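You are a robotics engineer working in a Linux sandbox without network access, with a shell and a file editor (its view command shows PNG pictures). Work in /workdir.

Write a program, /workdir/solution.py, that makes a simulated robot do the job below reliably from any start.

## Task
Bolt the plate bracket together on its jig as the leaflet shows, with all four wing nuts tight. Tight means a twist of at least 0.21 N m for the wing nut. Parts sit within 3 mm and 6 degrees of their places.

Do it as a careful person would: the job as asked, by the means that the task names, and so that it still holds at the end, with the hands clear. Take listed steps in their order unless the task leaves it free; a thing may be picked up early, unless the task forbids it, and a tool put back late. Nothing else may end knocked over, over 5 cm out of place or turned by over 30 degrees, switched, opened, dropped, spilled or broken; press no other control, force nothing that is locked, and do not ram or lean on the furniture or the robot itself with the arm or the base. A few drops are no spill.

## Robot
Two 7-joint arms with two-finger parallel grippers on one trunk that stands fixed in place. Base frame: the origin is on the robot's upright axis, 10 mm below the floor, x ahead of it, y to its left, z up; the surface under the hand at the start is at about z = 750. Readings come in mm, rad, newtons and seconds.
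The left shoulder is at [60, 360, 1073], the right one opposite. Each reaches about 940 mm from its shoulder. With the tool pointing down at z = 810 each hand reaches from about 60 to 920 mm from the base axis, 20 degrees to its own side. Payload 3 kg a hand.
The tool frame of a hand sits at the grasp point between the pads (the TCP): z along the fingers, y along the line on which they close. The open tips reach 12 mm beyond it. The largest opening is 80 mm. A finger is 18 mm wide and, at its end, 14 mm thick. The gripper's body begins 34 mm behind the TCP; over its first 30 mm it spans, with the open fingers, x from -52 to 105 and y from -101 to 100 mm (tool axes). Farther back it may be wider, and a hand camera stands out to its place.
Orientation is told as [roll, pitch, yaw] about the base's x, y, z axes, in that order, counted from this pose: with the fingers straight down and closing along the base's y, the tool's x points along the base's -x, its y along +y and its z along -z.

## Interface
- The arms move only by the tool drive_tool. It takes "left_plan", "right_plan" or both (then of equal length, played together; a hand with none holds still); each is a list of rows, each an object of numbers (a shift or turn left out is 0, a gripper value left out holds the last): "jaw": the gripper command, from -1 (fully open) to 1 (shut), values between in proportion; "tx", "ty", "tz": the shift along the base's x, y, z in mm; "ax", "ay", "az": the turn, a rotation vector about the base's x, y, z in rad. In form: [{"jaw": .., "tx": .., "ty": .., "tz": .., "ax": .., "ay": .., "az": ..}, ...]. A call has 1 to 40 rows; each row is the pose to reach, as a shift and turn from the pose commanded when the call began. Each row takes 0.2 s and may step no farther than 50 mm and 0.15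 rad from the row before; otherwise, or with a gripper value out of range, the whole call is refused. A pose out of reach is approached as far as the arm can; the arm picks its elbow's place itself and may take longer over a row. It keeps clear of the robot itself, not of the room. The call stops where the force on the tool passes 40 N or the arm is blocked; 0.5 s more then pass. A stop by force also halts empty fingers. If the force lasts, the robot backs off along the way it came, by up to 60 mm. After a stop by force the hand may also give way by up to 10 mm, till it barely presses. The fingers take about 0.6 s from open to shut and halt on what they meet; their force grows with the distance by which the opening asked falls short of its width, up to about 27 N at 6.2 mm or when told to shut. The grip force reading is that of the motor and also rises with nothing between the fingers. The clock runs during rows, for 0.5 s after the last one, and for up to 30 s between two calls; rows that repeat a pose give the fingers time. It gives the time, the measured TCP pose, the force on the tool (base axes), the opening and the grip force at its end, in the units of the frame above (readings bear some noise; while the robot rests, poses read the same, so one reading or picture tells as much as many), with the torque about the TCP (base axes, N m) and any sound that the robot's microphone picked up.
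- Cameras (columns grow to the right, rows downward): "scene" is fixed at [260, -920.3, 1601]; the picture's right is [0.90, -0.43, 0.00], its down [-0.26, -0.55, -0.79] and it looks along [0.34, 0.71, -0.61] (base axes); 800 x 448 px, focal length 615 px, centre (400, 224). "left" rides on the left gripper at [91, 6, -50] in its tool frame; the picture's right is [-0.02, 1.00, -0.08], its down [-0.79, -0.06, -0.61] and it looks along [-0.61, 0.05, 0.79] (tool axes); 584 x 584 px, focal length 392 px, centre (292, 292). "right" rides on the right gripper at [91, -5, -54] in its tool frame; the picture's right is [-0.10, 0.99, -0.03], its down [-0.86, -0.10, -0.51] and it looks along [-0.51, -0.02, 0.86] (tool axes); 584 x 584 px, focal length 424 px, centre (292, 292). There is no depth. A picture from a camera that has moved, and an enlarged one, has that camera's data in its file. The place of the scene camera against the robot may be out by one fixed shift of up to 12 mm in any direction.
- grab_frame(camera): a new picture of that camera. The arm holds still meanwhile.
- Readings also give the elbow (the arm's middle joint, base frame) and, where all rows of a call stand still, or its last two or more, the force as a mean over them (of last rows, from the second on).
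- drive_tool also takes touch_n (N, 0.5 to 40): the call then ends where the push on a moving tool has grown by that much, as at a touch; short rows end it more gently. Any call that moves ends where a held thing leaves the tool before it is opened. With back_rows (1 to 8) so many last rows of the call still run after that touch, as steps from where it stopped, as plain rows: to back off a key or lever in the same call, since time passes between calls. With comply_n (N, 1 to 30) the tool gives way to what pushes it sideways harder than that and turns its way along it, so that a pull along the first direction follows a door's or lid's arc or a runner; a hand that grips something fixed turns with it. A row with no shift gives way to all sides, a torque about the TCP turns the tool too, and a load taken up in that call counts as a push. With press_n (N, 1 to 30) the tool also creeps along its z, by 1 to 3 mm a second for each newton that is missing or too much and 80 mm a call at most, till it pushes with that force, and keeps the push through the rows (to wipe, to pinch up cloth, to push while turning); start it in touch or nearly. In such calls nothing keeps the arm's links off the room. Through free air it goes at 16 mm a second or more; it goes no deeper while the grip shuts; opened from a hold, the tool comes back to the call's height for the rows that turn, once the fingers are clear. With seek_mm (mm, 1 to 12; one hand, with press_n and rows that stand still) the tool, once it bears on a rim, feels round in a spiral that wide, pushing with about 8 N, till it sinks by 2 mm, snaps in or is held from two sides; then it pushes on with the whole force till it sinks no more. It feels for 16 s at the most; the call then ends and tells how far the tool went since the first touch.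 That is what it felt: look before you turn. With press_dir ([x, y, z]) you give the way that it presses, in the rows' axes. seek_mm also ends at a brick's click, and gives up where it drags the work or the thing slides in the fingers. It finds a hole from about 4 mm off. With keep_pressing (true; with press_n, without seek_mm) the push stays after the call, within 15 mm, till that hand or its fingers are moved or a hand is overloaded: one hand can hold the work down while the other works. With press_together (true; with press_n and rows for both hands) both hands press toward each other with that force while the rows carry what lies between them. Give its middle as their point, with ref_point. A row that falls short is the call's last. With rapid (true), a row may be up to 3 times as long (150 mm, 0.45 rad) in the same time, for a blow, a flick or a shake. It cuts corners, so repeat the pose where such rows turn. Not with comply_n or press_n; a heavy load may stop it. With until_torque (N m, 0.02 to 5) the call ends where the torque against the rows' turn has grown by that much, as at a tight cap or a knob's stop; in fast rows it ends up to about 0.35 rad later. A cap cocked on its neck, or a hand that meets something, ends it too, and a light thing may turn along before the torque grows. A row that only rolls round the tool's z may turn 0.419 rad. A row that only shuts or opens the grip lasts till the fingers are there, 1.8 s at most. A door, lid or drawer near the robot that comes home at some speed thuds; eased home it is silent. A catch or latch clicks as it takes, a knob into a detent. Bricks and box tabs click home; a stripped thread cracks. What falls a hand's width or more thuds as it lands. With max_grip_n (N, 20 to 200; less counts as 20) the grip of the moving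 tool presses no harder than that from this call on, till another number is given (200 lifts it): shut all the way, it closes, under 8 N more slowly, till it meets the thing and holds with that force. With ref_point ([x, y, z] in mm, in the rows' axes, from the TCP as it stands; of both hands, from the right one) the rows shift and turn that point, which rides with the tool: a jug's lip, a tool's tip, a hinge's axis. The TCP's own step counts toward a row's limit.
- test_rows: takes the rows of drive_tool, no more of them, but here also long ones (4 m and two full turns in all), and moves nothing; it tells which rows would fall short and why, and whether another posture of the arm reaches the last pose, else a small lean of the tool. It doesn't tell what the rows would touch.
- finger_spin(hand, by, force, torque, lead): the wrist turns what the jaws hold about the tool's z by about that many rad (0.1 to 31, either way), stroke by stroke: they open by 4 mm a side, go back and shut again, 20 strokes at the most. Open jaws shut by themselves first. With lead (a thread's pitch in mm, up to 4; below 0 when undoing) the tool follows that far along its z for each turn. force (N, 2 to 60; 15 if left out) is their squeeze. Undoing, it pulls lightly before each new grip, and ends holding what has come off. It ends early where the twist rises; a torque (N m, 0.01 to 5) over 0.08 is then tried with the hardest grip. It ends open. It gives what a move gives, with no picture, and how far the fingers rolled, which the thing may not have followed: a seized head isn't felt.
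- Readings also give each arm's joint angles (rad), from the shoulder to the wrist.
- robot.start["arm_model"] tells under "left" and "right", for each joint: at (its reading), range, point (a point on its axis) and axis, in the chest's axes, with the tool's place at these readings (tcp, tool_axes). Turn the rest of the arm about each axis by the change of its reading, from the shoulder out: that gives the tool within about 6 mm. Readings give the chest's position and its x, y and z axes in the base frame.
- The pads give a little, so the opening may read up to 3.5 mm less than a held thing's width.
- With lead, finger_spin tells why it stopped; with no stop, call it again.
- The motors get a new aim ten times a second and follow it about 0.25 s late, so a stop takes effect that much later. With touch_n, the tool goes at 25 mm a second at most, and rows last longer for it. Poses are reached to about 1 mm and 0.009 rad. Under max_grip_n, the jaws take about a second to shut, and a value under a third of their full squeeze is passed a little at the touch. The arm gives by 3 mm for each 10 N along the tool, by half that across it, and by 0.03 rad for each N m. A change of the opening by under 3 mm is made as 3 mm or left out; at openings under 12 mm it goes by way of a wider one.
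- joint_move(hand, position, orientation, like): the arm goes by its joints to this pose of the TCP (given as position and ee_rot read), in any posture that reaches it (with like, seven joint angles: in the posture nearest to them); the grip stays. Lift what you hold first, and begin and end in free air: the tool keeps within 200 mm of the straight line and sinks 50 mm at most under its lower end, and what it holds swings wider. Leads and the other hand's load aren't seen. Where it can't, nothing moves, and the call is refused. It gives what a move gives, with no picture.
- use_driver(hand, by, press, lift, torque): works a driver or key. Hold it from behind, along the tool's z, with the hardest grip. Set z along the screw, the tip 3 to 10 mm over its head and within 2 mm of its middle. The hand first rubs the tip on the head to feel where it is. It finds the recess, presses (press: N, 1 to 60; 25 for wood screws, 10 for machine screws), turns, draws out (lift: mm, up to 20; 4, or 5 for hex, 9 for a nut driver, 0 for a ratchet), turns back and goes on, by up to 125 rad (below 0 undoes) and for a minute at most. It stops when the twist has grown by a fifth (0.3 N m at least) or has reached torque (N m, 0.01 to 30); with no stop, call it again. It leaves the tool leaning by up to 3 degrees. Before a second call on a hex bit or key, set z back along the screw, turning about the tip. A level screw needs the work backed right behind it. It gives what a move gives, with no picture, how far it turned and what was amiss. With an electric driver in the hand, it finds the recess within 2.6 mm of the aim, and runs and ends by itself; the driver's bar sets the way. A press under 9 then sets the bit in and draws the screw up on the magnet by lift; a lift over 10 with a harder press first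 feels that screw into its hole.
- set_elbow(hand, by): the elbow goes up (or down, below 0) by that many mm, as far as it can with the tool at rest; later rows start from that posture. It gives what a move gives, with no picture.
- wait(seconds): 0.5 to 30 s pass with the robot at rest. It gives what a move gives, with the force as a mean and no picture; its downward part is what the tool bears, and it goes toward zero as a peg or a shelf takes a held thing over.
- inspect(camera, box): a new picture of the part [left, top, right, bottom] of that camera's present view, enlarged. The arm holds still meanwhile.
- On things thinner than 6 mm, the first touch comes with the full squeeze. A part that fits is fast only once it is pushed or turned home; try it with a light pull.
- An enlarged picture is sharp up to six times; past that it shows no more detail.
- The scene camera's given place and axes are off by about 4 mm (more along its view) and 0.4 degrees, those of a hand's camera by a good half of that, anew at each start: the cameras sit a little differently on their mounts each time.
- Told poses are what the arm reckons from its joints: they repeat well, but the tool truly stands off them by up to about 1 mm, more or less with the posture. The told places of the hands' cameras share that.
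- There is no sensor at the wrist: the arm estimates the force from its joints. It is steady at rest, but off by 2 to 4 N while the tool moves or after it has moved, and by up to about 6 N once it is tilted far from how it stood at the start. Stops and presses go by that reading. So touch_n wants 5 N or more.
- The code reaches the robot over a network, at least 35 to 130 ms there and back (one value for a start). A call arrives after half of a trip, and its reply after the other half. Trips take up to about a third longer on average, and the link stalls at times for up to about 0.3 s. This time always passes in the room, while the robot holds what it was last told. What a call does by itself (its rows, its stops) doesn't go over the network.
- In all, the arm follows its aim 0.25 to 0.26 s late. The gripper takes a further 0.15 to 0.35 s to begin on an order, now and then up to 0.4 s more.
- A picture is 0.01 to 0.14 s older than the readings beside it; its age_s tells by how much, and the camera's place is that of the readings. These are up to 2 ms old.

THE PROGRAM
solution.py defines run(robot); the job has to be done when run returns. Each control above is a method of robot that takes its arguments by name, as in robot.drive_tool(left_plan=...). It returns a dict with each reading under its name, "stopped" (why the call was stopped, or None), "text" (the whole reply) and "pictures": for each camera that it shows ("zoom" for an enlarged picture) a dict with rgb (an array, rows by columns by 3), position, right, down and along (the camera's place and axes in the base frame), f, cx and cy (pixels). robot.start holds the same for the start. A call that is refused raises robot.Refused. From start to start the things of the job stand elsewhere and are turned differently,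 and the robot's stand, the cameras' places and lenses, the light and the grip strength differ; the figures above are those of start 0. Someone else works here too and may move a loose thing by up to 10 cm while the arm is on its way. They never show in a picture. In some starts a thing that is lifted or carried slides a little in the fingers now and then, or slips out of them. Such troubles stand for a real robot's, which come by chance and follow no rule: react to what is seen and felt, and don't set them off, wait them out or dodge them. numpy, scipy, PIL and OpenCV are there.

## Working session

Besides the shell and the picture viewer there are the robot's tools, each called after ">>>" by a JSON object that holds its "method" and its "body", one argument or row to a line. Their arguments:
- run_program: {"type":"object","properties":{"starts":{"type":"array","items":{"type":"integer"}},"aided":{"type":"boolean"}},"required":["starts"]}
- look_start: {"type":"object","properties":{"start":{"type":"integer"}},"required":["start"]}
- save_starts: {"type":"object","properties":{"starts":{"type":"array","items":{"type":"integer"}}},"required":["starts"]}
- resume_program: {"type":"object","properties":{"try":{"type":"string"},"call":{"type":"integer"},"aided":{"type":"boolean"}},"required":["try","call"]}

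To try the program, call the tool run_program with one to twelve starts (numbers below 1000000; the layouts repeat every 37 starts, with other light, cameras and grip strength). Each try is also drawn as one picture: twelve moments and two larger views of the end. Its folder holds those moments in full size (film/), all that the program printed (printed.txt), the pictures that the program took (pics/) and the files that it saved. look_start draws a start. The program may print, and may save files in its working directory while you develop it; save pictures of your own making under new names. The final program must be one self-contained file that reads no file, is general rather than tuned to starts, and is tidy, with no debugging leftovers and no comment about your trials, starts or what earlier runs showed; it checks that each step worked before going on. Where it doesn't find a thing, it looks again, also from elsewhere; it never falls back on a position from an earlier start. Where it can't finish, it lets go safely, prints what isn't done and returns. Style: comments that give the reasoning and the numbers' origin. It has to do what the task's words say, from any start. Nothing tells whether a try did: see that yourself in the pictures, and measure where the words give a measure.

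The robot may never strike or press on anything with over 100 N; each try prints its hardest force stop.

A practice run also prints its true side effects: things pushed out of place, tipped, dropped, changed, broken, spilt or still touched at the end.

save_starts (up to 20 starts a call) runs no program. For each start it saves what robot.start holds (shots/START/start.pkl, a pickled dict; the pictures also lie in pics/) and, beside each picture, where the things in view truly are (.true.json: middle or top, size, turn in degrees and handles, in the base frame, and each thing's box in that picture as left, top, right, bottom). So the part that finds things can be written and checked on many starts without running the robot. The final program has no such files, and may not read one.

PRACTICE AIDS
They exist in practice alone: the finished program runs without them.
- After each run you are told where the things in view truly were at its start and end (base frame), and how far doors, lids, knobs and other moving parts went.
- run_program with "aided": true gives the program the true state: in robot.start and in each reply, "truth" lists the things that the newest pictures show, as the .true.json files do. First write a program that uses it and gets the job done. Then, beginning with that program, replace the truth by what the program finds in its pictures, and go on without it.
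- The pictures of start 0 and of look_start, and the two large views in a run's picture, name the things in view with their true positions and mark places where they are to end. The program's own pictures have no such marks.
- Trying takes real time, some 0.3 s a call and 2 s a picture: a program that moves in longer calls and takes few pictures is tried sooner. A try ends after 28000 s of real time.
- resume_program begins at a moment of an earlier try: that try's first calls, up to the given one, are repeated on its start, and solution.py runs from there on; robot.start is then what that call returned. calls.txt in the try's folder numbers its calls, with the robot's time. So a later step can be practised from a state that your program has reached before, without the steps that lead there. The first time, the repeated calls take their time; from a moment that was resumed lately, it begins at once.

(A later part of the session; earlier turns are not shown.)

View /workdir/tmp/ends_080.png

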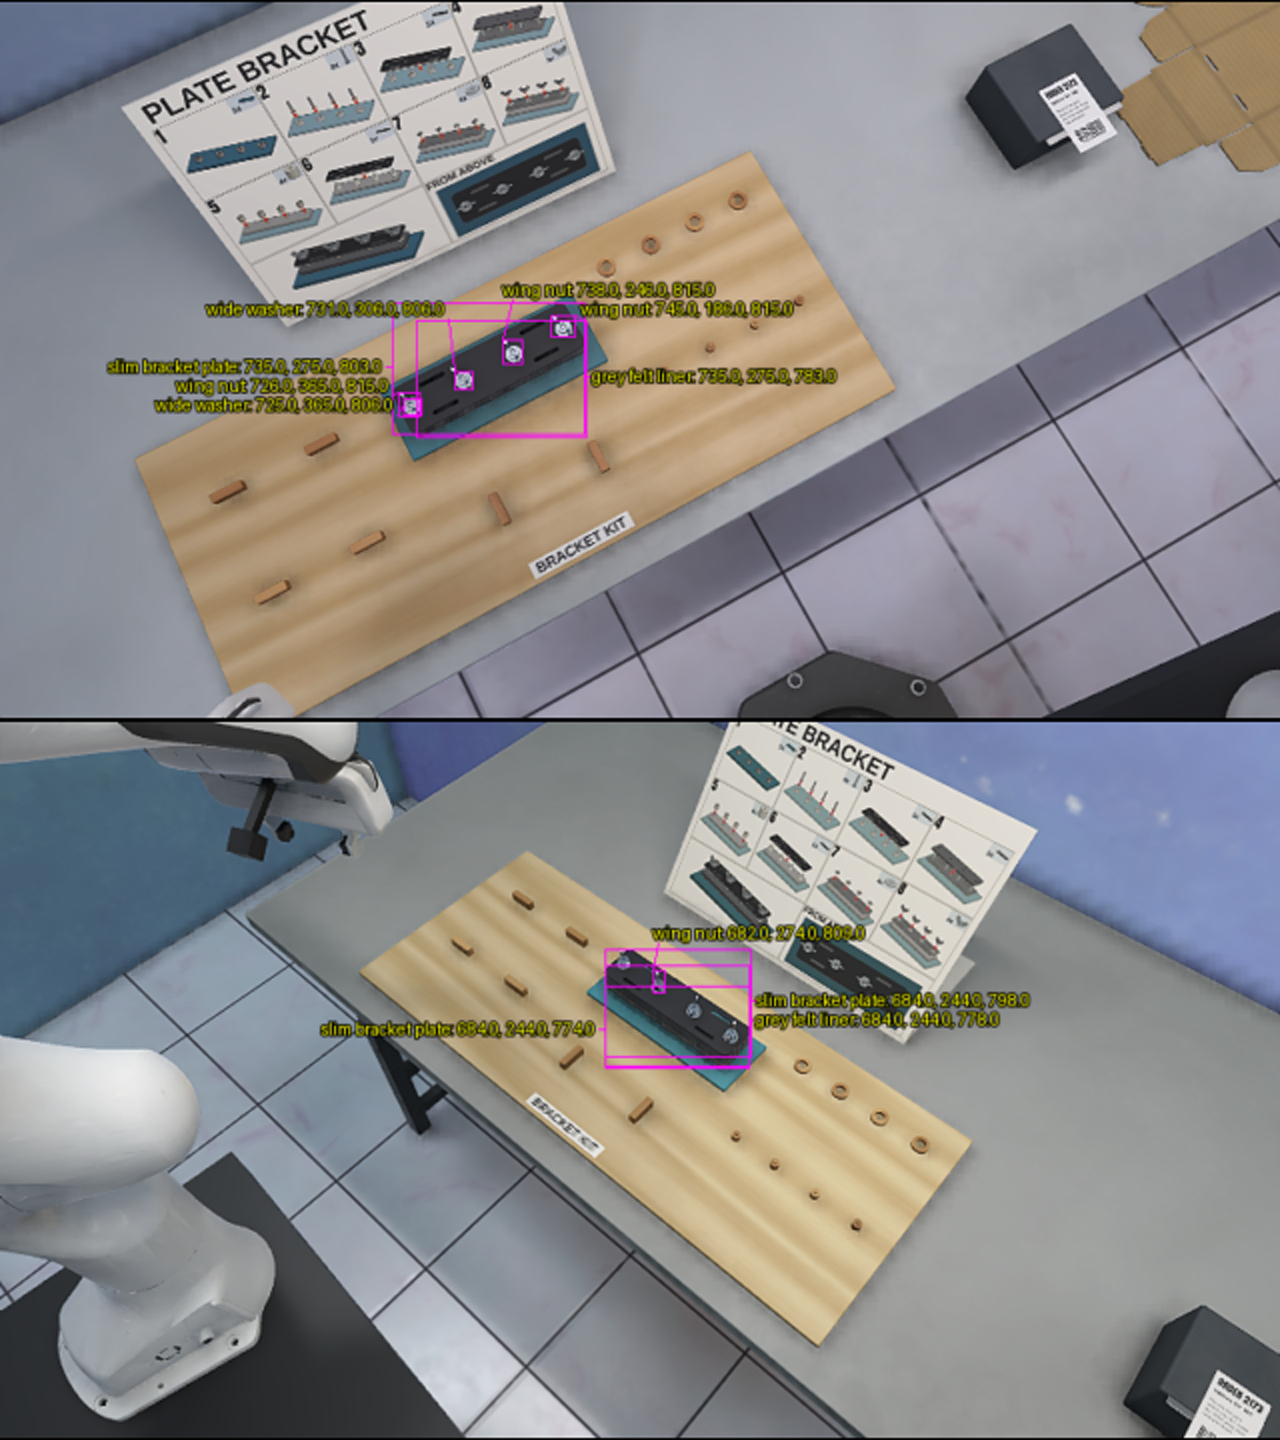

